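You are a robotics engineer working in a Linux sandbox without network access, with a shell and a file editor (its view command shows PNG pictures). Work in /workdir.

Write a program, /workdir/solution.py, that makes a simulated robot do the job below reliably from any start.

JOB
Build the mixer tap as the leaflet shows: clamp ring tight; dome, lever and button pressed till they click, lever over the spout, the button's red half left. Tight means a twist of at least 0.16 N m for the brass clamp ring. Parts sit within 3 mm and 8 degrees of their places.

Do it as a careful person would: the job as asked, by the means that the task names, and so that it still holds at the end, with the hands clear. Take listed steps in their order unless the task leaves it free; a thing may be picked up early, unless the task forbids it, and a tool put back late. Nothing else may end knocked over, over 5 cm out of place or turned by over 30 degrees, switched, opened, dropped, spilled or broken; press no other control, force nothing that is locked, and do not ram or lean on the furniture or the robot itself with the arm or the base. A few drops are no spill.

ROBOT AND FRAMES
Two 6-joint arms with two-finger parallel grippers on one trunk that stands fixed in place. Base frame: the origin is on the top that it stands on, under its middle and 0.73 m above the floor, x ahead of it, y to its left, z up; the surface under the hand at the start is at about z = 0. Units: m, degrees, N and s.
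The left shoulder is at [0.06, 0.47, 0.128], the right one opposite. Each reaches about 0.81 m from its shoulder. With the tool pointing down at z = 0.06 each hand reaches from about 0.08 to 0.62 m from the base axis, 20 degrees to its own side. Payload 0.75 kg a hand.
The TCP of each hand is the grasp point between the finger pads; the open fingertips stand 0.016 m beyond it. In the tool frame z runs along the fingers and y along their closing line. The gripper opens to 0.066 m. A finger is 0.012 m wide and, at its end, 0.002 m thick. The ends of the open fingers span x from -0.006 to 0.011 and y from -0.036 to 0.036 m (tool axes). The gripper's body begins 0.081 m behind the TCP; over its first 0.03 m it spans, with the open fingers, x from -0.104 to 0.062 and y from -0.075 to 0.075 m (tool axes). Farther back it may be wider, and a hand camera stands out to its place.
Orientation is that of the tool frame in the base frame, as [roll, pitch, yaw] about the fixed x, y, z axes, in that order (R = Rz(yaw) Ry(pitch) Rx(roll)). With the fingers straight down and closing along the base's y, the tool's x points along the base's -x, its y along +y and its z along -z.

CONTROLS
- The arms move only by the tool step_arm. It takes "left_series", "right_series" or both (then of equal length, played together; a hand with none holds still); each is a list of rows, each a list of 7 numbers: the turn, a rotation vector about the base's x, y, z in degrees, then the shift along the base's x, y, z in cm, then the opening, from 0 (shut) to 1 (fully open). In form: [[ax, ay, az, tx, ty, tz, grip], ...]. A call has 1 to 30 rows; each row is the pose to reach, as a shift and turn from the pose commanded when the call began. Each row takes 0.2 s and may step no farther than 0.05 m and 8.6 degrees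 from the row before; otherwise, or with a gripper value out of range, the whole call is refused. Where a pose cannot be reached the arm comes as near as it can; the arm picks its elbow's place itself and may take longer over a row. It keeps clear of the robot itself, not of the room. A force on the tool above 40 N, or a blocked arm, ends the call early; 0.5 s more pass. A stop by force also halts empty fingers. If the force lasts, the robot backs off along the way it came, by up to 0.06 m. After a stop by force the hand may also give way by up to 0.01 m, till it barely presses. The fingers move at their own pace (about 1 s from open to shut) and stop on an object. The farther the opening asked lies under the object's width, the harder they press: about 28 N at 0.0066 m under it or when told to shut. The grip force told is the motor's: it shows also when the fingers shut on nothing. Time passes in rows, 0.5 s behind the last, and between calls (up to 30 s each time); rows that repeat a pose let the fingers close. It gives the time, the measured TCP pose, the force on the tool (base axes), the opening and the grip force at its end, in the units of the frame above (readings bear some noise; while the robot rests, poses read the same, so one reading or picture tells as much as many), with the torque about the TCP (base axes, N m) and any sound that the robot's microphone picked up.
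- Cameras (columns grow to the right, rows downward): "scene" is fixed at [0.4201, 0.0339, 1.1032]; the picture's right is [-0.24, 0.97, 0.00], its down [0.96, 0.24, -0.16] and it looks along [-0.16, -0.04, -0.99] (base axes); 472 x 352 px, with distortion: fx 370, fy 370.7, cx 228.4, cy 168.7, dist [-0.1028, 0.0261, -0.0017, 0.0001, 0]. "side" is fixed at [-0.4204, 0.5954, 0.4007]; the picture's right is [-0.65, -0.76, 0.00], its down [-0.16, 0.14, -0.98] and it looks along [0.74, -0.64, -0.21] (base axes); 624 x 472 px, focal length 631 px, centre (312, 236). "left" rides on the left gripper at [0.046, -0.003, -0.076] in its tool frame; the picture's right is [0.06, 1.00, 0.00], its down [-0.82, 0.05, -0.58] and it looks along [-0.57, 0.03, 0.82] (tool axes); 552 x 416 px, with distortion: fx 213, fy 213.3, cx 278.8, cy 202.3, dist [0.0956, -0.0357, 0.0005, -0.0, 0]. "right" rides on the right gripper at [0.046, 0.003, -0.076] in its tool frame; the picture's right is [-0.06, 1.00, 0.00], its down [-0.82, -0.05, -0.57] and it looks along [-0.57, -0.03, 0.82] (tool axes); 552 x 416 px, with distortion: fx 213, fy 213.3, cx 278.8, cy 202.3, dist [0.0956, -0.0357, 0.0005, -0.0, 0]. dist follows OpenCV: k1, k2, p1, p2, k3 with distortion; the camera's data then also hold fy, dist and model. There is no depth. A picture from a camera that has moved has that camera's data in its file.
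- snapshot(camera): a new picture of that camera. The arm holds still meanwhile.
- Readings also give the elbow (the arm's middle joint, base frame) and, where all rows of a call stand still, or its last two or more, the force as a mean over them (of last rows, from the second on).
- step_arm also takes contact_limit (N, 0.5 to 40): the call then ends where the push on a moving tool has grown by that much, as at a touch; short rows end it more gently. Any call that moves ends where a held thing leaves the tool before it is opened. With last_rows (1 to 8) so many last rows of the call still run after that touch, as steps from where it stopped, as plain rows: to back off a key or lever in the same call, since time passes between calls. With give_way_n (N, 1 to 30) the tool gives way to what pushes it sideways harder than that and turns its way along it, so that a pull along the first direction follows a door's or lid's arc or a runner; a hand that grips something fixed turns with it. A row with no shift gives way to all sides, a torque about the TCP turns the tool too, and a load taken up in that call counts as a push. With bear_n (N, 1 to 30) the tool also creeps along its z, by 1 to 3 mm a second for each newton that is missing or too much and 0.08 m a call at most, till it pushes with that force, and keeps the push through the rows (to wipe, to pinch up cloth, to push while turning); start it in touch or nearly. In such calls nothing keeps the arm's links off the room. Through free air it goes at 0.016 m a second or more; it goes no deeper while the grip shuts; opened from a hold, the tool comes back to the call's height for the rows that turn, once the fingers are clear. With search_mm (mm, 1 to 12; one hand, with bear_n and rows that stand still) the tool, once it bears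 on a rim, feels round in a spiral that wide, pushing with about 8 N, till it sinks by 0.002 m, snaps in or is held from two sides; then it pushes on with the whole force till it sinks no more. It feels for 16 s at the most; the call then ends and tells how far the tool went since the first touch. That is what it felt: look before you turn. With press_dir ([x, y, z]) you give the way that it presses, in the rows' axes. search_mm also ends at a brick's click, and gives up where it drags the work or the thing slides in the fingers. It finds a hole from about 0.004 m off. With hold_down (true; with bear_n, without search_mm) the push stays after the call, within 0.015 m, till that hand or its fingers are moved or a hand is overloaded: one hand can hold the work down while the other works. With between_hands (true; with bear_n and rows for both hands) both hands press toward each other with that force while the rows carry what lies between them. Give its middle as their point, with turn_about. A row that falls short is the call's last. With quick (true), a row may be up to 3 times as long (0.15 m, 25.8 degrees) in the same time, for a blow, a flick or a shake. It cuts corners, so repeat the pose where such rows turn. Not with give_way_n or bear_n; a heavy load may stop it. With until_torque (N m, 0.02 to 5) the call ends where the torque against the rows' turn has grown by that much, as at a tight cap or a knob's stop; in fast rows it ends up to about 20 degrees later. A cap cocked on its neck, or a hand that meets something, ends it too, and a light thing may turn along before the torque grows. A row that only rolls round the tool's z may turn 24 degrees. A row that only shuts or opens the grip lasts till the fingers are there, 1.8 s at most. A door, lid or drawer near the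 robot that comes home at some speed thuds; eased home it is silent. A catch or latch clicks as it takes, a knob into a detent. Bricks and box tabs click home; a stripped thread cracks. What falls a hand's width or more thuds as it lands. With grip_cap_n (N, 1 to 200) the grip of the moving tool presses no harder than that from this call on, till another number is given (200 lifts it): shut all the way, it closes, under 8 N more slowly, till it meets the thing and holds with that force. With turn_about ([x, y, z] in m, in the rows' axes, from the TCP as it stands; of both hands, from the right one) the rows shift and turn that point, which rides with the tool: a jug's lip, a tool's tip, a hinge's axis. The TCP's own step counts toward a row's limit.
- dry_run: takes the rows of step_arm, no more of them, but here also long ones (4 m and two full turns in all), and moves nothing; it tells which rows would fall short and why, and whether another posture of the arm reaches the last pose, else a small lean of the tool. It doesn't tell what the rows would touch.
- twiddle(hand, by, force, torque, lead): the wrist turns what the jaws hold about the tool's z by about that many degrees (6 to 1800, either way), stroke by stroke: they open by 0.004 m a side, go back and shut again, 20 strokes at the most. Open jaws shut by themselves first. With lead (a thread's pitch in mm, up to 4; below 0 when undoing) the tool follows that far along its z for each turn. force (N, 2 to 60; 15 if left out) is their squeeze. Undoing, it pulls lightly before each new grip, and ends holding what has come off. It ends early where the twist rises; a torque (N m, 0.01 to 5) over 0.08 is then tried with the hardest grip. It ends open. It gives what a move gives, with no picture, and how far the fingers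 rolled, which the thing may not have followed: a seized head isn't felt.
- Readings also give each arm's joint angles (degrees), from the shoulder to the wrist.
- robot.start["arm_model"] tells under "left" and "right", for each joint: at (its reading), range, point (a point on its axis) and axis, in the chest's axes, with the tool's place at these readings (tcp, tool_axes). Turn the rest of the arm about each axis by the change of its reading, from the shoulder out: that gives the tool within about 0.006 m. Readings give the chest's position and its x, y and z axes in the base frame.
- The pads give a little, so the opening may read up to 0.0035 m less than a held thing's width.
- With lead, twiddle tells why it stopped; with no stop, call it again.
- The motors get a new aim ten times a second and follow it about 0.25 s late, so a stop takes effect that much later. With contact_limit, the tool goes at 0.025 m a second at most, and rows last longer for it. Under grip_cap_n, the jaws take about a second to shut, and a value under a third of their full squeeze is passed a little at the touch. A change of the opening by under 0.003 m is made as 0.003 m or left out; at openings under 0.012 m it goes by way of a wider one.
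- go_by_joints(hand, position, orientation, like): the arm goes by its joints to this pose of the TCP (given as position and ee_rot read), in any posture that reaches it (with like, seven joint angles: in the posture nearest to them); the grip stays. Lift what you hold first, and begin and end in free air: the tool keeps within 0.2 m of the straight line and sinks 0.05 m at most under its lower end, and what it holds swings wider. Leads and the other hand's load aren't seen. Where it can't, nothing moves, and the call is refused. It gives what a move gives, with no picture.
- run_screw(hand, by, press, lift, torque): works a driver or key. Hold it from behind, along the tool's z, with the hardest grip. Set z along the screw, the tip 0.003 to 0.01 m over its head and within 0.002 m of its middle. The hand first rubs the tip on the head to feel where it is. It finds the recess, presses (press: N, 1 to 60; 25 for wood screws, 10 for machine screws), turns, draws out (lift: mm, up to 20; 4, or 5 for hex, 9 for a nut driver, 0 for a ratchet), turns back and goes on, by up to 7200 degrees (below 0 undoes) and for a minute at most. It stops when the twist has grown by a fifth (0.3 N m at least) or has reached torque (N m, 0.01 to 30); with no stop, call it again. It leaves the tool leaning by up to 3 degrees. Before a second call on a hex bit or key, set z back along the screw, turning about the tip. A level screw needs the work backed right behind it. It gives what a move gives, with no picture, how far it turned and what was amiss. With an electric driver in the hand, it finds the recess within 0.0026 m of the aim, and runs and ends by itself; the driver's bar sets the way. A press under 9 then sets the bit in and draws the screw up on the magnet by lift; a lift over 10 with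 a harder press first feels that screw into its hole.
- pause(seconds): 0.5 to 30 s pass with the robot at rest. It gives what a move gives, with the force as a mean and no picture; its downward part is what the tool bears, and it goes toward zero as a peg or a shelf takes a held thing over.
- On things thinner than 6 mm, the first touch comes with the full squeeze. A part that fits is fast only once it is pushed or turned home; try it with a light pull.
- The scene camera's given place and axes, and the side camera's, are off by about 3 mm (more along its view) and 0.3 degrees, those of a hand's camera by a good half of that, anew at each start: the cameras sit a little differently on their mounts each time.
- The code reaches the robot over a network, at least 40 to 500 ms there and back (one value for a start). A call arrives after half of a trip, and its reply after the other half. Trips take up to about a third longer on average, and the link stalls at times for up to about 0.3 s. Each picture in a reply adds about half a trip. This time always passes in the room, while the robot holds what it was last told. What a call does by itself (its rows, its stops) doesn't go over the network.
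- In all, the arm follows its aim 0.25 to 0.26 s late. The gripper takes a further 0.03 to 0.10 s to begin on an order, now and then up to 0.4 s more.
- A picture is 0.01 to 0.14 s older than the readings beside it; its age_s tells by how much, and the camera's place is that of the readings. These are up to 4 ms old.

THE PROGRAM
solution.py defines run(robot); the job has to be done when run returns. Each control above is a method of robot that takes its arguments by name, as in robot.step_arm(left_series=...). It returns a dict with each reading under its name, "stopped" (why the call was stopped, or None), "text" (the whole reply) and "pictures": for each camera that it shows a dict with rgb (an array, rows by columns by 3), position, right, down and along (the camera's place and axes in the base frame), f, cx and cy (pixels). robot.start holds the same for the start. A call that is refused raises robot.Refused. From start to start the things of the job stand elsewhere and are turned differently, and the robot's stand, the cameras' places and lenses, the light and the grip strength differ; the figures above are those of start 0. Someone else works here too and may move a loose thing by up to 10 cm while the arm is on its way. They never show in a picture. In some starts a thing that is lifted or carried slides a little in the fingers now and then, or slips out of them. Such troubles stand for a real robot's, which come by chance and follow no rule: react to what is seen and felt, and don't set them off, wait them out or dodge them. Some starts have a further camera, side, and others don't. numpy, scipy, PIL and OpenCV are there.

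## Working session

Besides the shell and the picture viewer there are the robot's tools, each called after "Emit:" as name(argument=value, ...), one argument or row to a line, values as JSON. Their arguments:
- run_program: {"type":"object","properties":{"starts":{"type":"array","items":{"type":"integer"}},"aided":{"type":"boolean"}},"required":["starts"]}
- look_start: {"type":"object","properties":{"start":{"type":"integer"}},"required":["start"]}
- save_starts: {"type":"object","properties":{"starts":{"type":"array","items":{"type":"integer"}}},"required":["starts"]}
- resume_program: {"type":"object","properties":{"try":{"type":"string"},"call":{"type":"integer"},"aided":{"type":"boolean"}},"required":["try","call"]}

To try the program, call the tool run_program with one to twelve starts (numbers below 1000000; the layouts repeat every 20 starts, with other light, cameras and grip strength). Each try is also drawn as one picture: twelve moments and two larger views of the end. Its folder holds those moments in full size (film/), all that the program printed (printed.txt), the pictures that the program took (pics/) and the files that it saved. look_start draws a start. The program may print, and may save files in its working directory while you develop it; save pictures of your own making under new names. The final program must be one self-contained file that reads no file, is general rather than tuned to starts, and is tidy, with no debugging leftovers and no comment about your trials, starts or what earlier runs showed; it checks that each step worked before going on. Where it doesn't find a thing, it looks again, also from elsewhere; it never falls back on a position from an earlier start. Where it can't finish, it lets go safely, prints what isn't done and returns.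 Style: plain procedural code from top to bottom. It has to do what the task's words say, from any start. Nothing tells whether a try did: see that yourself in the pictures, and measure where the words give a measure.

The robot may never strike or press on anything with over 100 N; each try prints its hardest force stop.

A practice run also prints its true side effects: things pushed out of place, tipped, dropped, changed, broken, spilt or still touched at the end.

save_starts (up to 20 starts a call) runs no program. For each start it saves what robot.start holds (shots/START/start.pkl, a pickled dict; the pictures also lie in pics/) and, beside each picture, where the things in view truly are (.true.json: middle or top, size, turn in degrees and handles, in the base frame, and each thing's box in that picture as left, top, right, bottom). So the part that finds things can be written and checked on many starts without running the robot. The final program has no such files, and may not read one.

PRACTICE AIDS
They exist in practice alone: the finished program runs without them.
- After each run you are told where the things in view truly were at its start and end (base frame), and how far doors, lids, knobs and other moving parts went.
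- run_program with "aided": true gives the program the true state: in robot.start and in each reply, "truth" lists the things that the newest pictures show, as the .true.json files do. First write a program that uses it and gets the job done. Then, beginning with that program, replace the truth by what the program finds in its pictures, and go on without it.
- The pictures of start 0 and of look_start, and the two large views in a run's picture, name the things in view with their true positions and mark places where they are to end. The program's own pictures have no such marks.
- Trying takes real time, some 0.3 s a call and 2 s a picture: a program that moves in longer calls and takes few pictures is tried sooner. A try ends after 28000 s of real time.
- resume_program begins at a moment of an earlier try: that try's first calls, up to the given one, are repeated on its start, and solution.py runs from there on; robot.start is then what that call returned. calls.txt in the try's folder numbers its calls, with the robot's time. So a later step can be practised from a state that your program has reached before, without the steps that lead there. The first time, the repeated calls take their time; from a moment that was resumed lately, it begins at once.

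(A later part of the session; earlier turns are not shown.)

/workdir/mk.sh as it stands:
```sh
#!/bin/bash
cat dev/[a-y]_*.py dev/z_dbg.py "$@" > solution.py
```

```bash
cd /workdir && ./mk.sh && wc -l dev/*.py && cat dev/a_core.py
```

```text
  526 dev/a_core.py
  161 dev/b_model.py
   54 dev/c_motion.py
  168 dev/d_plan.py
  253 dev/e_find.py
  612 dev/g_steps.py
   38 dev/m1.py
   32 dev/m2.py
   70 dev/z_dbg.py
 1914 total
"""Builds the mixer tap: seal, cartridge, clamp ring, dome, limiter ring, lever, button, rod.

Lengths are in metres and poses are 4 x 4 matrices. Each arm first calibrates itself against the
tap's board, so that a "pose" below is where the hand truly is, not where its motors read it.
"""
import cv2
import numpy as np
from scipy import ndimage
from scipy.spatial.transform import Rotation

MM = 0.001
DEG = np.pi / 180
DOWN = np.diag([-1.0, 1.0, -1.0, 1.0])


class Setback(Exception):
    """A step went wrong in a way that calls for looking again and starting it afresh."""


# ---------------------------------------------------------------- geometry

def shift(x=0.0, y=0.0, z=0.0):
    pose = np.eye(4)
    pose[:3, 3] = x, y, z
    return pose


def turn(vector):
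    pose = np.eye(4)
    pose[:3, :3] = cv2.Rodrigues(np.array(vector, float))[0]
    return pose


def spin(angle):
    return turn([0, 0, angle])


def inverse(pose):
    return np.linalg.inv(pose)


def apply(pose, points):
    return np.asarray(points) @ pose[:3, :3].T + pose[:3, 3]


def nudged(pose, step):
    """The pose shifted by step[:3] and turned about its own origin by step[3:]."""
    out = turn(step[3:]) @ pose
    out[:3, 3] = pose[:3, 3] + step[:3]
    return out


def difference(pose, start):
    """The step that nudges start into pose."""
    vector = Rotation.from_matrix(pose[:3, :3] @ start[:3, :3].T).as_rotvec()
    return np.r_[pose[:3, 3] - start[:3, 3], vector]


def wrapped(angle, period=2 * np.pi):
    return (angle + period / 2) % period - period / 2


def heading(pose):
    """The turn about the vertical, of an upright part or of a hand that points down."""
    return np.arctan2(-pose[0, 1], pose[1, 1])


def tilt(pose):
    return np.arccos(np.clip(pose[2, 2], -1, 1))


def raised(pose, rise):
    return shift(0, 0, rise) @ pose


def at_height(pose, height):
    return raised(pose, height - pose[2, 3])


def apart(pose, other):
    return np.hypot(*(pose - other)[:2, 3])


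def hand_down(point, yaw):
    return shift(*point) @ spin(yaw) @ DOWN


# ---------------------------------------------------------------- the arms' kinematics

JOINTS = [0, 1, 3, 4, 5, 6]
PLAY = np.array([0.15, 0.55, 0.42, 0.2, 0.2, 0.2]) * DEG   # how far a moving joint trails its aim
STIFFNESS = np.array([43.0, 265.0, 227.0, 10.0, 37.0, 10.4])   # N m per radian
TOUCH = 4.0   # a push above this, in N, is more than friction
# What an arm calibrates, with the spread expected: joint offsets (6), bending of shoulder and
# elbow (2), the camera's place on the hand (6), and the arm's x, y and turn about the tap (3).
SPREAD = np.r_[np.array([0.5, 0.4, 0.6, 1.5, 1.5, 2.5, 0.3, 0.3]) * DEG,
               [2 * MM] * 3, [0.2 * DEG] * 3, 10 * MM, 10 * MM, 1.5 * DEG]


def new_arm(robot, name, tap):
    start = robot.start
    model = start["arm_model"][name]
    chest = np.array(start["chest position"])
    axes = np.array(model["axis"], float)[JOINTS]
    home = shift(*(chest + model["tcp"]))
    home[:3, :3] = Rotation.from_matrix(np.array(model["tool_axes"]).T).as_matrix()
    arm = dict(robot=robot, name=name, side=1 if name == "left" else -1, home=home,
               axes=axes / np.linalg.norm(axes, axis=1)[:, None],
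               points=np.array(model["point"])[JOINTS] + chest,
               at=np.array(model["at"])[JOINTS] * DEG,
               limits=np.array(model["range"])[JOINTS] * DEG,
               lag=np.zeros(6), grip=1.0, fix=np.zeros(len(SPREAD)), doubt=np.diag(SPREAD ** 2),
               tap=tap, clicks=0, held=None, parked=False)
    take_readings(arm, start)
    arm["mount"] = inverse(arm["read"]) @ stated_pose(start["pictures"][name])
    return arm


def take_readings(arm, reply):
    name = arm["name"]
    arm["read"] = shift(*reply[name + "_position"])
    arm["read"][:3, :3] = Rotation.from_euler("xyz", reply[name + "_ee_rot"], degrees=True).as_matrix()
    arm["joints"] = np.array(reply[name + "_joint angles"])[JOINTS] * DEG
    arm["width"] = reply[name + "_width"]
    arm["push"] = reply[name + "_contact_force"][2]
    arm["twist"] = reply[name + "_torque"][2]
    heard = str(reply.get("heard") or "")
    arm["clicks"] += heard.count("snap") + heard.count("click") - heard.count("pop")


def forward(arm, joints):
    """The tool's pose at these joint angles, and its Jacobian."""
    chain, axes, points = np.eye(4), [], []
    for axis, point, angle in zip(arm["axes"], arm["points"], joints - arm["at"]):
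        axes.append(chain[:3, :3] @ axis)
        points.append(apply(chain, point))
        link = turn(axis * angle)
        link[:3, 3] = point - link[:3, :3] @ point
        chain = chain @ link
    tool = chain @ arm["home"]
    return tool, np.hstack([np.cross(axes, tool[:3, 3] - points), axes]).T


def solve_joints(arm, pose, joints):
    """The joint angles for a pose, found from a guess; None where there are none."""
    for _ in range(25):
        tool, jacobian = forward(arm, joints)
        error = difference(pose, tool)
        if np.abs(error).max() < 1e-5:
            return joints
        step = np.linalg.solve(jacobian.T @ jacobian + 1e-7 * np.eye(6), jacobian.T @ error)
        joints = joints + step * min(1.0, 0.5 / np.abs(step).max())
    return None


def reach_out(joints):
    """How level the upper arm and the forearm lie, which is what bends them."""
    return np.sin(joints[1] + 11.3 * DEG), np.sin(joints[1] + joints[2])


def joint_error(joints, fix):
    upper, fore = reach_out(joints)
    return fix[:6] + [0, fix[6] * upper, fix[7] * fore, 0, 0, 0]


def sag(joints):
    upper, fore = reach_out(joints)
    return np.array([0, 0.8 * upper + 0.45 * fore, 0.45 * fore, 0, 0, 0]) * DEG


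def footing(arm, fix):
    """How the arm as a whole stands off its nominal place."""
    return nudged(arm["tap"], np.r_[fix[14:16], 0, 0, 0, fix[16]]) @ inverse(arm["tap"])


def true_pose(arm, read=None, joints=None, fix=None):
    """Where the tool truly is at a reading (the newest, if none is given)."""
    read = arm["read"] if read is None else read
    joints = arm["joints"] if joints is None else joints
    fix = arm["fix"] if fix is None else fix
    bent = forward(arm, joints + joint_error(joints, fix))[0]
    return footing(arm, fix) @ bent @ inverse(forward(arm, joints)[0]) @ read


def to_wrist(arm, pose):
    return apply(pose, [0, 0, -0.2]) - arm["points"][1]


def bearing(arm, point):
    """The direction of a point from the shoulder, which is the hand's yaw at no roll."""
    return np.arctan2(point[1] - arm["points"][1][1], point[0] - arm["points"][1][0])


def joints_for(arm, pose, margin=2 * DEG):
    """The joint readings that put the tool truly at this pose; None if it is out of reach."""
    pose = inverse(footing(arm, arm["fix"])) @ pose
    away = to_wrist(arm, pose)
    swing = -arm["side"] * np.arctan2(away[1], away[0])
    roll = wrapped(swing + arm["side"] * heading(pose))
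    joints = solve_joints(arm, pose, np.array([swing, 0.4, 1.2, 0.0, 1.55, roll]))
    if joints is None:
        return None
    joints = joints - joint_error(joints, arm["fix"])
    joints[5] = wrapped(joints[5])
    low, high = arm["limits"].T
    return joints if np.all(joints > low + margin) and np.all(joints < high - margin) else None


# ---------------------------------------------------------------- moving

def play_rows(arm, steps, **options):
    """Sends steps (shift and turn from the present aim); False if the twist asked for ends them."""
    rows = [[*map(float, step[3:] / DEG), *map(float, step[:3] * 100), float(arm["grip"])]
            for step in np.array(steps, float)]
    reply = arm["robot"].step_arm(**{arm["name"] + "_series": rows}, **options)
    take_readings(arm, reply)
    stop = reply["stopped"] or ("out of reach" if "out of reach" in reply["text"] else None)
    if stop:
        arm["lag"] = np.zeros(6)
        if "until_torque" not in options:
            raise Setback(stop)
    return not stop


def fine_joints(arm):
    """The joint angles worked out from the pose, which is read more finely than they are."""
    joints = solve_joints(arm, arm["read"], arm["joints"])
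    return arm["joints"] if joints is None else joints


def way_between(arm, first, last, count):
    """Poses from one posture to another, on an arc round the shoulder."""
    centre = arm["points"][0] * [1, 1, 0]
    ends = np.array([forward(arm, joints)[0][:3, 3] for joints in (first, last)]) - centre
    radii = np.hypot(ends[:, 0], ends[:, 1])
    angles = np.unwrap(np.arctan2(ends[:, 1], ends[:, 0]))
    poses = []
    for part in np.linspace(0, 1, count + 1):
        blend = np.array([1 - part, part])
        radius, angle = blend @ radii, blend @ angles
        pose = forward(arm, blend @ [first, last])[0]
        pose[:3, 3] = centre + [radius * np.cos(angle), radius * np.sin(angle), blend @ ends[:, 2]]
        poses.append(pose)
    return poses


def drive(arm, goal, pace=0.03, load=0.0, **options):
    """Takes the joints to these readings, aiming past them by their play, their sag and what
    they yield to a downward push of load newtons."""
    before = fine_joints(arm)
    moving = (np.abs(goal - before) > 0.04 * DEG) | (load > 0)
    first = before + arm["lag"] - sag(before)
    beyond = -load * forward(arm, goal)[1][2] / STIFFNESS if load else PLAY * np.sign(goal - before)
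    last = np.where(moving, goal + beyond - sag(goal), first)
    rough = way_between(arm, first, last, 8)
    legs = np.array([difference(b, a) for a, b in zip(rough, rough[1:])])
    count = 1 + int(8 * max(np.linalg.norm(legs[:, :3], axis=1).max() / pace,
                            np.linalg.norm(legs[:, 3:], axis=1).max() / (8 * DEG)))
    poses = way_between(arm, first, last, count)
    for begin in range(0, count, 30):
        if not play_rows(arm, [difference(pose, poses[begin]) for pose in poses[begin + 1:begin + 31]], **options):
            return False
    after = fine_joints(arm)
    arm["lag"] = last + sag(after) - after
    if load == 0 and arm["push"] < TOUCH:
        trailing = PLAY * np.sign(after - before)
        arm["lag"] = np.where(np.abs(after - before) > 2 * DEG,
                              np.clip(arm["lag"], trailing - 0.1 * DEG, trailing + 0.1 * DEG),
                              np.clip(arm["lag"], -PLAY - 0.1 * DEG, PLAY + 0.1 * DEG))
    return True


def move(arm, pose, pace=0.03, load=0.0):
    goal = joints_for(arm, pose)
    if goal is None:
        raise Setback("out of reach")
    drive(arm, goal, pace, load)


def ease_off(arm):
    """Aims the joints at where they are, so that the hand presses on nothing."""
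    for _ in range(3):
        aim = fine_joints(arm) - sag(arm["joints"])
        pose, jacobian = forward(arm, aim)
        step = difference(pose, forward(arm, aim + arm["lag"])[0])
        play_rows(arm, [step / 3, step * 2 / 3, step])
        if arm["push"] < TOUCH:
            break
        arm["lag"] = -arm["push"] * jacobian[2] / STIFFNESS
    arm["lag"] = np.zeros(6)


def set_grip(arm, width, **options):
    arm["grip"] = float(np.clip(width / 0.066, 0, 1))
    play_rows(arm, np.zeros((2, 6)), **options)


# ---------------------------------------------------------------- cameras

def stated_pose(picture):
    pose = shift(*picture["position"])
    axes = np.array([picture["right"], picture["down"], picture["along"]], float)
    pose[:3, :3] = Rotation.from_matrix(axes.T).as_matrix()
    return pose


def as_view(picture):
    return dict(rgb=np.asarray(picture["rgb"], np.float32), pose=stated_pose(picture),
                focal=np.array([picture["f"], picture.get("fy", picture["f"])]),
                centre=np.array([picture["cx"], picture["cy"]]) - 0.5,
                dist=np.array(picture.get("dist", np.zeros(5)), float))


def camera_pose(arm, view, fix):
    return true_pose(arm, view["read"], view["joints"], fix) @ nudged(arm["mount"], fix[8:14])


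def hand_view(arm, picture):
    view = as_view(picture)
    view.update(read=view["pose"] @ inverse(arm["mount"]), joints=arm["joints"], width=arm["width"])
    place_view(arm, view)
    return view


def place_view(arm, view, pose=None):
    view["pose"] = camera_pose(arm, view, arm["fix"]) if pose is None else pose
    view["tool"] = view["pose"] @ inverse(nudged(arm["mount"], arm["fix"][8:14]))


def look(arm):
    return hand_view(arm, arm["robot"].snapshot(camera=arm["name"])["pictures"][arm["name"]])


def project(view, points, pose=None):
    """The pixels of points; far outside the picture for those that the lens cannot see."""
    local = apply(inverse(view["pose"] if pose is None else pose), points)
    depth = np.maximum(local[..., 2], 1e-6)
    x, y = local[..., 0] / depth, local[..., 1] / depth
    k1, k2, p1, p2, k3 = view["dist"]
    square = np.minimum(x * x + y * y, 3.0)
    gain = 1 + square * (k1 + square * (k2 + square * k3))
    bent = np.stack([x * gain + 2 * p1 * x * y + p2 * (square + 2 * x * x),
                     y * gain + 2 * p2 * x * y + p1 * (square + 2 * y * y)], -1)
    return np.where((square < 3.0)[..., None], bent * view["focal"] + view["centre"], -999.0)


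def sight_lines(view, pixels):
    (fx, fy), (cx, cy) = view["focal"], view["centre"]
    matrix = np.array([[fx, 0, cx], [0, fy, cy], [0, 0, 1]])
    flat = cv2.undistortPoints(np.array(pixels, float).reshape(-1, 1, 2), matrix, view["dist"])[:, 0]
    return np.c_[flat, np.ones(len(flat))] @ view["pose"][:3, :3].T


def on_level(view, pixels, height):
    lines, origin = sight_lines(view, pixels), view["pose"][:3, 3]
    return origin + lines * (height - origin[2]) / lines[:, 2:]


def sample(image, pixels):
    """The image's values at a two-dimensional array of pixels; NaN outside it."""
    pixels = pixels.astype(np.float32)
    return cv2.remap(image, pixels[..., 0], pixels[..., 1], cv2.INTER_LINEAR,
                     borderMode=cv2.BORDER_CONSTANT, borderValue=(np.nan,) * 3)


def edge_normals(view, points, tangents, pose=None):
    pixels = project(view, points, pose)
    along = project(view, points + 1e-4 * tangents, pose) - pixels
    along /= np.linalg.norm(along, axis=1)[:, None] + 1e-12
    return pixels, np.c_[along[:, 1], -along[:, 0]]


def profiles(image, pixels, normals, reach):
    """The image along each normal, in steps of half a pixel."""
    offsets = np.arange(-reach, reach + 0.1, 0.5)
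    spots = pixels[:, None] + offsets[:, None] * normals[:, None]
    aside = np.c_[-normals[:, 1], normals[:, 0]][:, None]
    return offsets, sum(sample(image, spots + k * aside) for k in (-1, 0, 1)) / 3


def peaks(offsets, strength):
    """Where each profile is strongest, to a fraction of a step, and how strong."""
    best = np.clip(strength.argmax(1), 1, len(offsets) - 2)
    a, b, c = (strength[np.arange(len(best)), best + k] for k in (-1, 0, 1))
    return offsets[best] + 0.5 * np.clip(0.5 * (a - c) / np.minimum(a - 2 * b + c, -1e-9), -1, 1), b


def robust_step(slopes, errors, noise, reach, prior, so_far):
    """A least-squares step that disregards stray edges; also its information and residuals."""
    step = np.zeros(slopes.shape[1])
    for scale in reach * np.array([0.6, 0.4, 0.25, 0.18, 0.18]):
        weights = (1 + ((errors - slopes @ step) / max(scale, 0.6)) ** 2) ** -2.0 / noise ** 2
        information = slopes.T @ (slopes * weights[:, None])
        step = np.linalg.solve(information + prior, slopes.T @ (weights * errors) - prior @ so_far)
    return step, information, errors - slopes @ step


def segment(a, b, count):
    a, b = np.array(a, float), np.array(b, float)
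    parts = (np.arange(count) + 0.5) / count
    return np.c_[a + parts[:, None] * (b - a), np.tile((b - a) / np.linalg.norm(b - a), (count, 1))]


# ---------------------------------------------------------------- calibration on the tap's board

# The tap's frame lies on its axis at table height, with the spout along -x.
BOARD_X, BOARD_Y, BOARD_TOP = (-0.105, 0.065), (-0.1, 0.1), 0.018


def board_outline(eye):
    """Points and tangents of the board's outline as seen from eye, in the tap's frame."""
    (x0, x1), (y0, y1) = BOARD_X, BOARD_Y
    sides = [((x0, y0), (x1, y0), eye[1] > y0), ((x1, y0), (x1, y1), eye[0] < x1),
             ((x1, y1), (x0, y1), eye[1] < y1), ((x0, y1), (x0, y0), eye[0] > x0)]
    edges = np.vstack([segment([*a, BOARD_TOP * top], [*b, BOARD_TOP * top], 55) for a, b, top in sides])
    return edges[:, :3], edges[:, 3:]


def warmth(rgb):
    return (rgb[..., 0] - rgb[..., 2]) / (rgb[..., 0] + rgb[..., 2] + 30)


def fit_board(view, guess, doubt):
    """The camera's pose in the tap's frame from the board's edges, the information in them, the
    pull that they exert against the guess, and how many edge points agree."""
    pose, prior = guess, np.linalg.inv(doubt)
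    for stage, reach in enumerate([None, 7, 4, 3]):
        points, tangents = board_outline(pose[:3, 3])
        pixels, normals = edge_normals(view, points, tangents, pose)
        slopes = np.stack([((project(view, points, nudged(pose, step)) - pixels) * normals).sum(1) / 1e-6
                           for step in 1e-6 * np.eye(6)], 1)
        reach = reach or 40
        offsets, colour = profiles(view["rgb"], pixels, normals, reach + 4)
        warm = warmth(ndimage.uniform_filter1d(np.nan_to_num(colour), 3, 1))
        light = colour[..., :2].mean(2)
        strength = np.nan_to_num(ndimage.gaussian_filter1d(light, 1.5, 1, order=1))
        strength *= ((np.roll(warm, -6, 1) > 0.13) & (np.roll(warm, 6, 1) < np.roll(warm, -6, 1) - 0.17)
                     & (np.roll(colour[..., 2], 5, 1) > 0.42 * np.roll(colour[..., 2], -5, 1))
                     & (np.abs(offsets) <= reach))
        if stage == 0:
            broad = ndimage.gaussian_filter1d(np.clip(strength, 0, 2), 4, 1)
            tries = np.random.default_rng(0).multivariate_normal(np.zeros(6), 2 * doubt, 4000)
            index = np.clip(np.rint((tries @ slopes.T - offsets[0]) * 2), 0, len(offsets) - 1).astype(int)
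            pose = nudged(pose, tries[broad[np.arange(len(points)), index].sum(1).argmax()])
            continue
        errors, height = peaks(offsets, strength)
        seen = height > 1
        step, information, left = robust_step(slopes[seen], errors[seen], 0.6, reach, prior,
                                              difference(pose, guess))
        pose = nudged(pose, step)
    return pose, information, prior @ difference(pose, guess), int((np.abs(left) < 0.7).sum())


JITTER = np.diag(np.r_[[0.35 * MM] * 3, [0.1 * DEG] * 3] ** 2)   # what calibration leaves unexplained


def camera_at_tap(arm, view, fix):
    """The camera's pose in the tap's frame by the calibration, and its slopes."""
    def pose_at(values):
        return inverse(arm["tap"]) @ camera_pose(arm, view, values)
    pose = pose_at(fix)
    return pose, np.array([difference(pose_at(fix + step), pose) for step in 1e-5 * np.eye(len(fix))]).T / 1e-5


def learn(arm, slopes, information, pull):
    """A Kalman update of the arm's calibration."""
    arm["doubt"] = np.linalg.inv(np.linalg.inv(arm["doubt"]) + slopes.T @ information @ slopes)
    arm["fix"] = arm["fix"] + arm["doubt"] @ slopes.T @ pull


def sight_board(arm, view, slack=1.0, calibrate=True):
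    """Places the view by the board in it and improves the calibration; False if it is not seen."""
    guess, slopes = camera_at_tap(arm, view, arm["fix"])
    pose, information, pull, count = fit_board(view, guess, slopes @ arm["doubt"] @ slopes.T + JITTER * slack ** 2)
    if count < 35:
        return False
    if calibrate:
        soften = np.linalg.inv(np.eye(6) + information @ JITTER)
        learn(arm, slopes, soften @ information, soften @ (information @ difference(pose, guess) + pull))
    place_view(arm, view, arm["tap"] @ pose)
    return True


# The outline of the shut finger on the tool's +y side, as its camera sees it.
FINGER = np.array([[15.6, 17.6, -20], [8.5, 0.3, 16.6], [-1.4, -0.1, 15.6], [-20, 5.2, -35]]) * MM
FINGERTIP = 0.016   # beyond the TCP


def finger_corners(width):
    return [(FINGER + [0, width / 2, 0]) * [1, side, 1] for side in (1, -1)]


def sight_fingers(arm, view):
    """Calibrates the camera's place on the hand by the fingers' outline."""
    one, other = finger_corners(view["width"])
    edges = np.vstack([segment(a, b, count)[1:-1] for corners in (one, other[::-1])
                       for a, b, count in zip(corners, corners[1:], (14, 7, 14))])
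    guess = pose = nudged(arm["mount"], arm["fix"][8:14])
    prior = np.linalg.inv(arm["doubt"][8:14, 8:14])
    for reach in (25, 10, 4, 3):
        pixels, normals = edge_normals(view, edges[:, :3], edges[:, 3:], pose)
        slopes = np.stack([((project(view, edges[:, :3], nudged(pose, step)) - pixels) * normals).sum(1) / 1e-6
                           for step in 1e-6 * np.eye(6)], 1)
        offsets, light = profiles(view["rgb"].mean(2), pixels, normals, reach + 3)
        strength = -np.nan_to_num(ndimage.gaussian_filter1d(light, 1.5, 1, order=1))
        errors, height = peaks(offsets, strength * (np.roll(light, -5, 1) < 50) * (np.abs(offsets) <= reach))
        seen = height > 1.5
        step, information, left = robust_step(slopes[seen], errors[seen], 0.7, reach, prior, difference(pose, guess))
        pose = nudged(pose, step)
    if (np.abs(left) < 0.7).sum() < 35:
        return False
    learn(arm, np.eye(len(SPREAD))[8:14], information, (information + prior) @ difference(pose, guess))
    return True


def behind_fingers(view, pixels):
    """Which pixels of a hand's picture the fingers cover."""
    covered = np.zeros(pixels.shape[:-1], bool)
    for side, corners in zip((1, -1), finger_corners(view["width"])):
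        outline = project(view, apply(view["tool"], corners))
        inside = np.ones_like(covered)
        for a, b in zip(outline, outline[1:]):
            inward = side * np.array([b[1] - a[1], a[0] - b[0]]) / np.linalg.norm(b - a)
            inside &= (pixels - a) @ inward > -2.5
        covered |= inside
    return covered
```

```bash
cd /workdir && cat dev/b_model.py dev/c_motion.py
```

```text
# ---------------------------------------------------------------- the parts' shapes

PLAIN, DARK, RED, BLUE, BRASS, GREY, SHINY = range(7)   # colours; PLAIN is table or wood, SHINY grey or dark
ANY = 7                                                  # a mirror, which may show any colour


def slab_corners(slab):
    return np.array([[side * half, y, z] for y, half, foot, top in slab
                     for side, z in ((-1, foot), (1, foot), (1, top), (-1, top))], float)


def shape(profile, slabs=(), lines=(), rests=(90,), hole=ANY, fluke=0.16):
    """A part in its own frame (on its axis, at its foot), from sizes in mm.

    profile: the closed outline that is spun round the axis, as (radius, height, colour of the face
    that follows, whether the corner shows as an edge); slabs: square pieces along y, as a colour and
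    two sections (y, half width, foot, top); lines: further straight edges; rests: the angles, in
    degrees about y, at which it can lie when it has fallen; hole: the colour seen through it;
    fluke: by how much a wrong fit can beat the right one."""
    solid = np.zeros((480, 140), np.uint8)
    cv2.fillPoly(solid, [np.rint(np.array(profile)[:, :2] * 4).astype(np.int32)], 1)
    edges, walls, faces, colours = [], [], [], []
    angles = np.linspace(0, 2 * np.pi, 25)
    rim = np.c_[np.cos(angles), np.sin(angles), 0 * angles]
    for (radius, height, colour, sharp), (next_radius, next_height, _, _) in zip(profile, profile[1:] + profile[:1]):
        if sharp:
            angles = np.linspace(0, 2 * np.pi, int(16 + 2.2 * radius), endpoint=False)
            cos, sin, zero = np.cos(angles), np.sin(angles), 0 * angles
            edges.append(np.c_[radius * cos, radius * sin, height + zero, -sin, cos, zero])
        if radius == next_radius > 0 and next_height > height:
            walls.append((radius, height, next_height))
        one, other = rim * radius + [0, 0, height], rim * next_radius + [0, 0, next_height]
        for k in range(24 if radius or next_radius else 0):
            faces.append([one[k], one[k + 1], other[k + 1], other[k]])
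            colours.append(colour)
    lines = list(lines)
    for colour, *sections in slabs:
        corners = slab_corners(sections)
        for k in range(4):
            after = (k + 1) % 4
            lines += [corners[[k, after]], corners[[k + 4, after + 4]], corners[[k, k + 4]]]
            faces.append(corners[[k, k + 4, after + 4, after]])
        faces += [corners[:4], corners[:3:-1]]
        colours += [colour] * 6
    edges += [segment(a, b, 3 + int(np.linalg.norm(np.subtract(a, b)) / 3)) for a, b in lines]
    faces = np.array(faces) * MM
    return dict(solid=cv2.erode(solid, np.ones((3, 3), np.uint8)).astype(bool),
                edges=np.vstack(edges) * np.r_[[MM] * 3, [1] * 3], walls=np.array(walls) * MM,
                slabs=[np.array(sections) * MM for _, *sections in slabs], faces=faces,
                rests=np.array(rests) * DEG, hole=hole, fluke=fluke,
                middle=np.array([0, 0, faces[..., 2].max() / 2]), colours=np.array(colours), corners=np.unique(faces.reshape(-1, 3).round(5), axis=0))


BODY = shape([(0, 18, ANY, 0), (27.5, 18, ANY, 0), (27.5, 100, GREY, 1), (21, 100, BRASS, 0), (21, 112, BRASS, 1),
              (18, 112, BRASS, 1), (18, 82, BRASS, 0), (0, 82, BRASS, 0)])
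SEAL = shape([(10.3, 0, DARK, 1), (16.7, 0, DARK, 1), (16.7, 8, DARK, 1), (10.3, 8, DARK, 1)], fluke=0.5)
CARTRIDGE = shape([(0, 0, BLUE, 0), (17.5, 0, BLUE, 1), (17.5, 8.4, GREY, 1), (17.5, 31.2, GREY, 1),
                   (12.1, 31.2, GREY, 0), (12.1, 43.4, GREY, 1), (0, 43.4, GREY, 0)],
                  [(GREY, (-4.5, 4.5, 43.4, 62), (4.5, 4.5, 43.4, 62)), (BLUE, (17.3, 3, 0, 20), (20.5, 3, 0, 20))])
RING = shape([(21.3, 0, BRASS, 1), (24, 0, BRASS, 1), (24, 19.5, BRASS, 1), (12.5, 20, BRASS, 1),
              (12.5, 16, BRASS, 0), (21.3, 16, BRASS, 0)], rests=(90, 180), hole=DARK)
DOME = shape([(25, 0, GREY, 1), (27, 0, ANY, 1), (27, 22, GREY, 1), (25, 30, GREY, 0), (20.8, 35, GREY, 0),
              (14.7, 35, DARK, 1), (14.7, 33, DARK, 0), (25, 27, DARK, 0)], rests=(90, 180), hole=DARK)
LIMITER = shape([(6.9, 0, RED, 1), (11.8, 0, RED, 1), (11.8, 9, RED, 1), (6.9, 9, RED, 1)], fluke=0.32)
LEVER = shape([(0, 9, GREY, 0), (19, 9, GREY, 0), (19, 0, GREY, 0), (22, 0, ANY, 1), (22, 19, GREY, 1),
               (20.5, 22, GREY, 0), (8.6, 22, GREY, 0), (8.6, 30, GREY, 1), (4.4, 30, GREY, 1),
               (4.4, 24, GREY, 0), (0, 24, GREY, 0)], [(GREY, (-84, 7, 24, 28), (-20, 8.5, 15, 20))],
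              rests=(90, -90, 146, -146, 180), fluke=0.24)
BUTTON = shape([(0, 0, GREY, 0), (4, 0, ANY, 1), (4, 5, GREY, 0), (9, 5, ANY, 1), (9, 13, GREY, 1),
                (7.9, 14, BLUE, 1), (0, 14, BLUE, 0)], lines=[((0, -7, 14), (0, 0, 14)), ((0, 0, 14), (0, 7, 14))] * 2,
               rests=(45, 90, 180), fluke=0.4)
BUTTON["colours"][(BUTTON["colours"] == BLUE) & (BUTTON["faces"][..., 0].mean(1) < 0)] = RED
ROD = shape([(0, 0, GREY, 0), (3, 0, ANY, 1), (3, 74, ANY, 0), (7, 77, ANY, 0), (7, 89, SHINY, 1), (0, 90, GREY, 0)],
            rests=(87,), fluke=0.36)


def hidden_by(model, eye, points):
    """Which points the part hides from eye; all in the part's frame."""
    ways = eye - points
    ways /= np.linalg.norm(ways, axis=1)[:, None]
    probes = points[:, None] + np.geomspace(0.8 * MM, 0.09, 36)[:, None] * ways[:, None]
    x, y, z = np.moveaxis(probes, -1, 0)
    rows, columns = np.rint(z * 4000).astype(int), np.rint(np.hypot(x, y) * 4000).astype(int)
    inside = (rows > 0) & model["solid"][np.clip(rows, 0, 479), np.minimum(columns, 139)]
    for slab in model["slabs"]:
        half, foot, top = (np.interp(y, slab[:, 0], slab[:, k], left=0, right=0) for k in (1, 2, 3))
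        inside |= (np.abs(x) < half - 0.1 * MM) & (z > foot + 0.1 * MM) & (z < top - 0.1 * MM)
    return inside.any(1)


def visible_edges(view, model, pose):
    """Points and tangents, in the part's frame, of the edges that the view shows."""
    eye = apply(inverse(pose), view["pose"][:3, 3])
    edges = [model["edges"]]
    for radius, foot, top in model["walls"]:
        if np.hypot(*eye[:2]) > 1.2 * radius:
            for sign in (-1, 1):
                angle = np.arctan2(eye[1], eye[0]) + sign * np.arccos(radius / np.hypot(*eye[:2]))
                x, y = radius * np.cos(angle), radius * np.sin(angle)
                edges.append(segment((x, y, foot), (x, y, top), 2 + int((top - foot) / (3 * MM))))
    edges = np.vstack(edges)
    edges = edges[~hidden_by(model, eye, edges[:, :3])]
    points = apply(pose, edges[:, :3])
    beyond = apply(inverse(view["tool"]), points)[:, 2] > FINGERTIP
    hidden = beyond & behind_fingers(view, project(view, points))
    for other, place in view.get("in the way", []):
        hidden |= hidden_by(other, apply(inverse(place), view["pose"][:3, 3]), apply(inverse(place), points))
    return edges[~hidden, :3], edges[~hidden, 3:]


def edge_strength(view, pixels, normals, reach):
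    offsets, colour = profiles(view["rgb"], pixels, normals, reach + 2)
    slope = ndimage.gaussian_filter1d(colour, 1.5, 1, order=1)
    strength = np.linalg.norm(slope, axis=2) / np.sqrt((colour.mean(2) + 20) / 100)
    return offsets[4:-4], np.nan_to_num(strength[:, 4:-4])


def leeway(shifts, turns, frame=np.eye(4)):
    """The spread of a pose along and about a frame's axes, from millimetres and degrees."""
    return np.kron(np.eye(2), frame[:3, :3]) * np.r_[np.multiply(shifts, MM), np.multiply(turns, DEG)]


def fit_part(view, model, guess, spread, pivot=0.0):
    """The part's pose from its edges in a hand's view, and the share of the edges that agree.

    spread is that of the guess, whose turns are about the point at height pivot on the axis."""
    about = shift(0, 0, pivot)
    pose, prior, share = guess, np.linalg.inv(spread @ spread.T), 0.0
    for reach in (20, 8, 3, 2):
        points, tangents = visible_edges(view, model, pose)
        if len(points) < 12:
            return guess, 0.0
        pixels, normals = edge_normals(view, apply(pose, points), tangents @ pose[:3, :3].T)
        slopes = np.stack([((project(view, apply(nudged(pose @ about, step) @ inverse(about), points)) - pixels)
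                            * normals).sum(1) / 1e-6 for step in 1e-6 * np.eye(6)], 1)
        offsets, strength = edge_strength(view, pixels, normals, reach)
        so_far = difference(pose @ about, guess @ about)
        if reach > 3:
            broad = ndimage.gaussian_filter1d(np.sqrt(np.minimum(strength, 16)), reach / 8, 1)
            tries = np.random.default_rng(0).normal(size=(3000, 6)) @ spread.T * reach / 18
            index = np.clip(np.rint((tries @ slopes.T - offsets[0]) * 2), 0, len(offsets) - 1).astype(int)
            oddness = ((tries + so_far) @ prior * (tries + so_far)).sum(1)
            step = tries[(broad[np.arange(len(points)), index].mean(1) - 0.015 * oddness).argmax()]
        else:
            errors, height = peaks(offsets, strength * np.exp(-0.25 * (offsets / reach) ** 2))
            seen = height > 1.5
            step, _, left = robust_step(slopes[seen], errors[seen], 1.2, reach, prior, so_far)
            share = (np.abs(left) < 0.8).sum() / max(12, (strength.max(1) > 0).sum())
        pose = nudged(pose @ about, step) @ inverse(about)
    return pose, share


def best_fit(view, model, guess, spread, other_guesses, wider, pivot=0.0):
    """The fit near the guess, unless a wider search finds a clearly better one."""
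    def merit(fit):
        return fit[1] + likeness(view, model, fit[0], margin=False)[0][0]
    near = fit_part(view, model, guess, spread, pivot)
    far = max((fit_part(view, model, other, wider, pivot) for other in other_guesses), key=merit, default=near)
    return far if merit(far) > merit(near) + model["fluke"] else near


# ---------------------------------------------------------------- fine motion

def slopes_at(arm, point):
    """The joint angles, and the Jacobian of a point that rides with the tool."""
    joints = fine_joints(arm)
    jacobian = forward(arm, joints)[1]
    jacobian[:3] += np.cross(jacobian[3:].T, point - true_pose(arm)[:3, 3]).T
    return joints, jacobian


def settle(arm, goal, held=np.eye(4), near=0.6 * MM, level=1.2 * MM, tries=8):
    """Brings the tool, or what it holds, close to a goal that lies a few millimetres off.

    Only the shoulder and the wrist move, since the other joints stick and then jump too far."""
    for _ in range(tries):
        now = true_pose(arm) @ held
        error = difference(goal, now)
        off_level = error[2] > level or error[2] < -level and arm["push"] < TOUCH
        if not off_level and (arm["push"] > TOUCH or np.hypot(*error[:2]) < near and abs(error[5]) < 1.2 * DEG):
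            return
        joints, jacobian = slopes_at(arm, now[:3, 3])
        used, rows = ([1, 3, 4, 5], [0, 1, 2, 5]) if off_level else ([3, 4, 5], [0, 1, 5])
        step = np.zeros(6)
        step[used] = np.linalg.solve(jacobian[np.ix_(rows, used)], error[rows])
        drive(arm, joints + np.clip(step, -0.2, 0.2) * (np.abs(step) > 0.07 * DEG), 0.008)


def dip(arm, depth):
    """Lowers the tool by the shoulder alone, till it has sunk that far or meets something."""
    height = true_pose(arm)[2, 3] - depth
    for _ in range(8):
        left = true_pose(arm)[2, 3] - height
        if left < 0.5 * MM or arm["push"] > TOUCH:
            return
        joints, jacobian = slopes_at(arm, true_pose(arm)[:3, 3])
        drive(arm, joints - np.eye(6)[1] * np.clip(left, 1.5 * MM, 3 * MM) / jacobian[2, 1], 0.002)


def sink(arm, goal, force):
    """Lowers the tool straight to the goal, but only till it pushes with that force or a catch clicks."""
    load, clicks, aside = 0.0, arm["clicks"], np.zeros(2)
    for _ in range(40):
        now = true_pose(arm)
        if now[2, 3] < goal[2, 3] + 1 * MM or arm["push"] > force or arm["clicks"] > clicks or load > force + 15:
            break
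        if load == 0 and arm["push"] > TOUCH:
            load = arm["push"] + 4
        aside = np.clip(0.8 * aside + 0.5 * (goal - now)[:2, 3], -6 * MM, 6 * MM) * (load > 0)
        move(arm, shift(*aside) @ at_height(goal, max(goal[2, 3], now[2, 3] - (3 if load else 5) * MM)), 0.002, load)
        if load and true_pose(arm)[2, 3] > now[2, 3] - 1.5 * MM:
            load += 3
    ease_off(arm)
```

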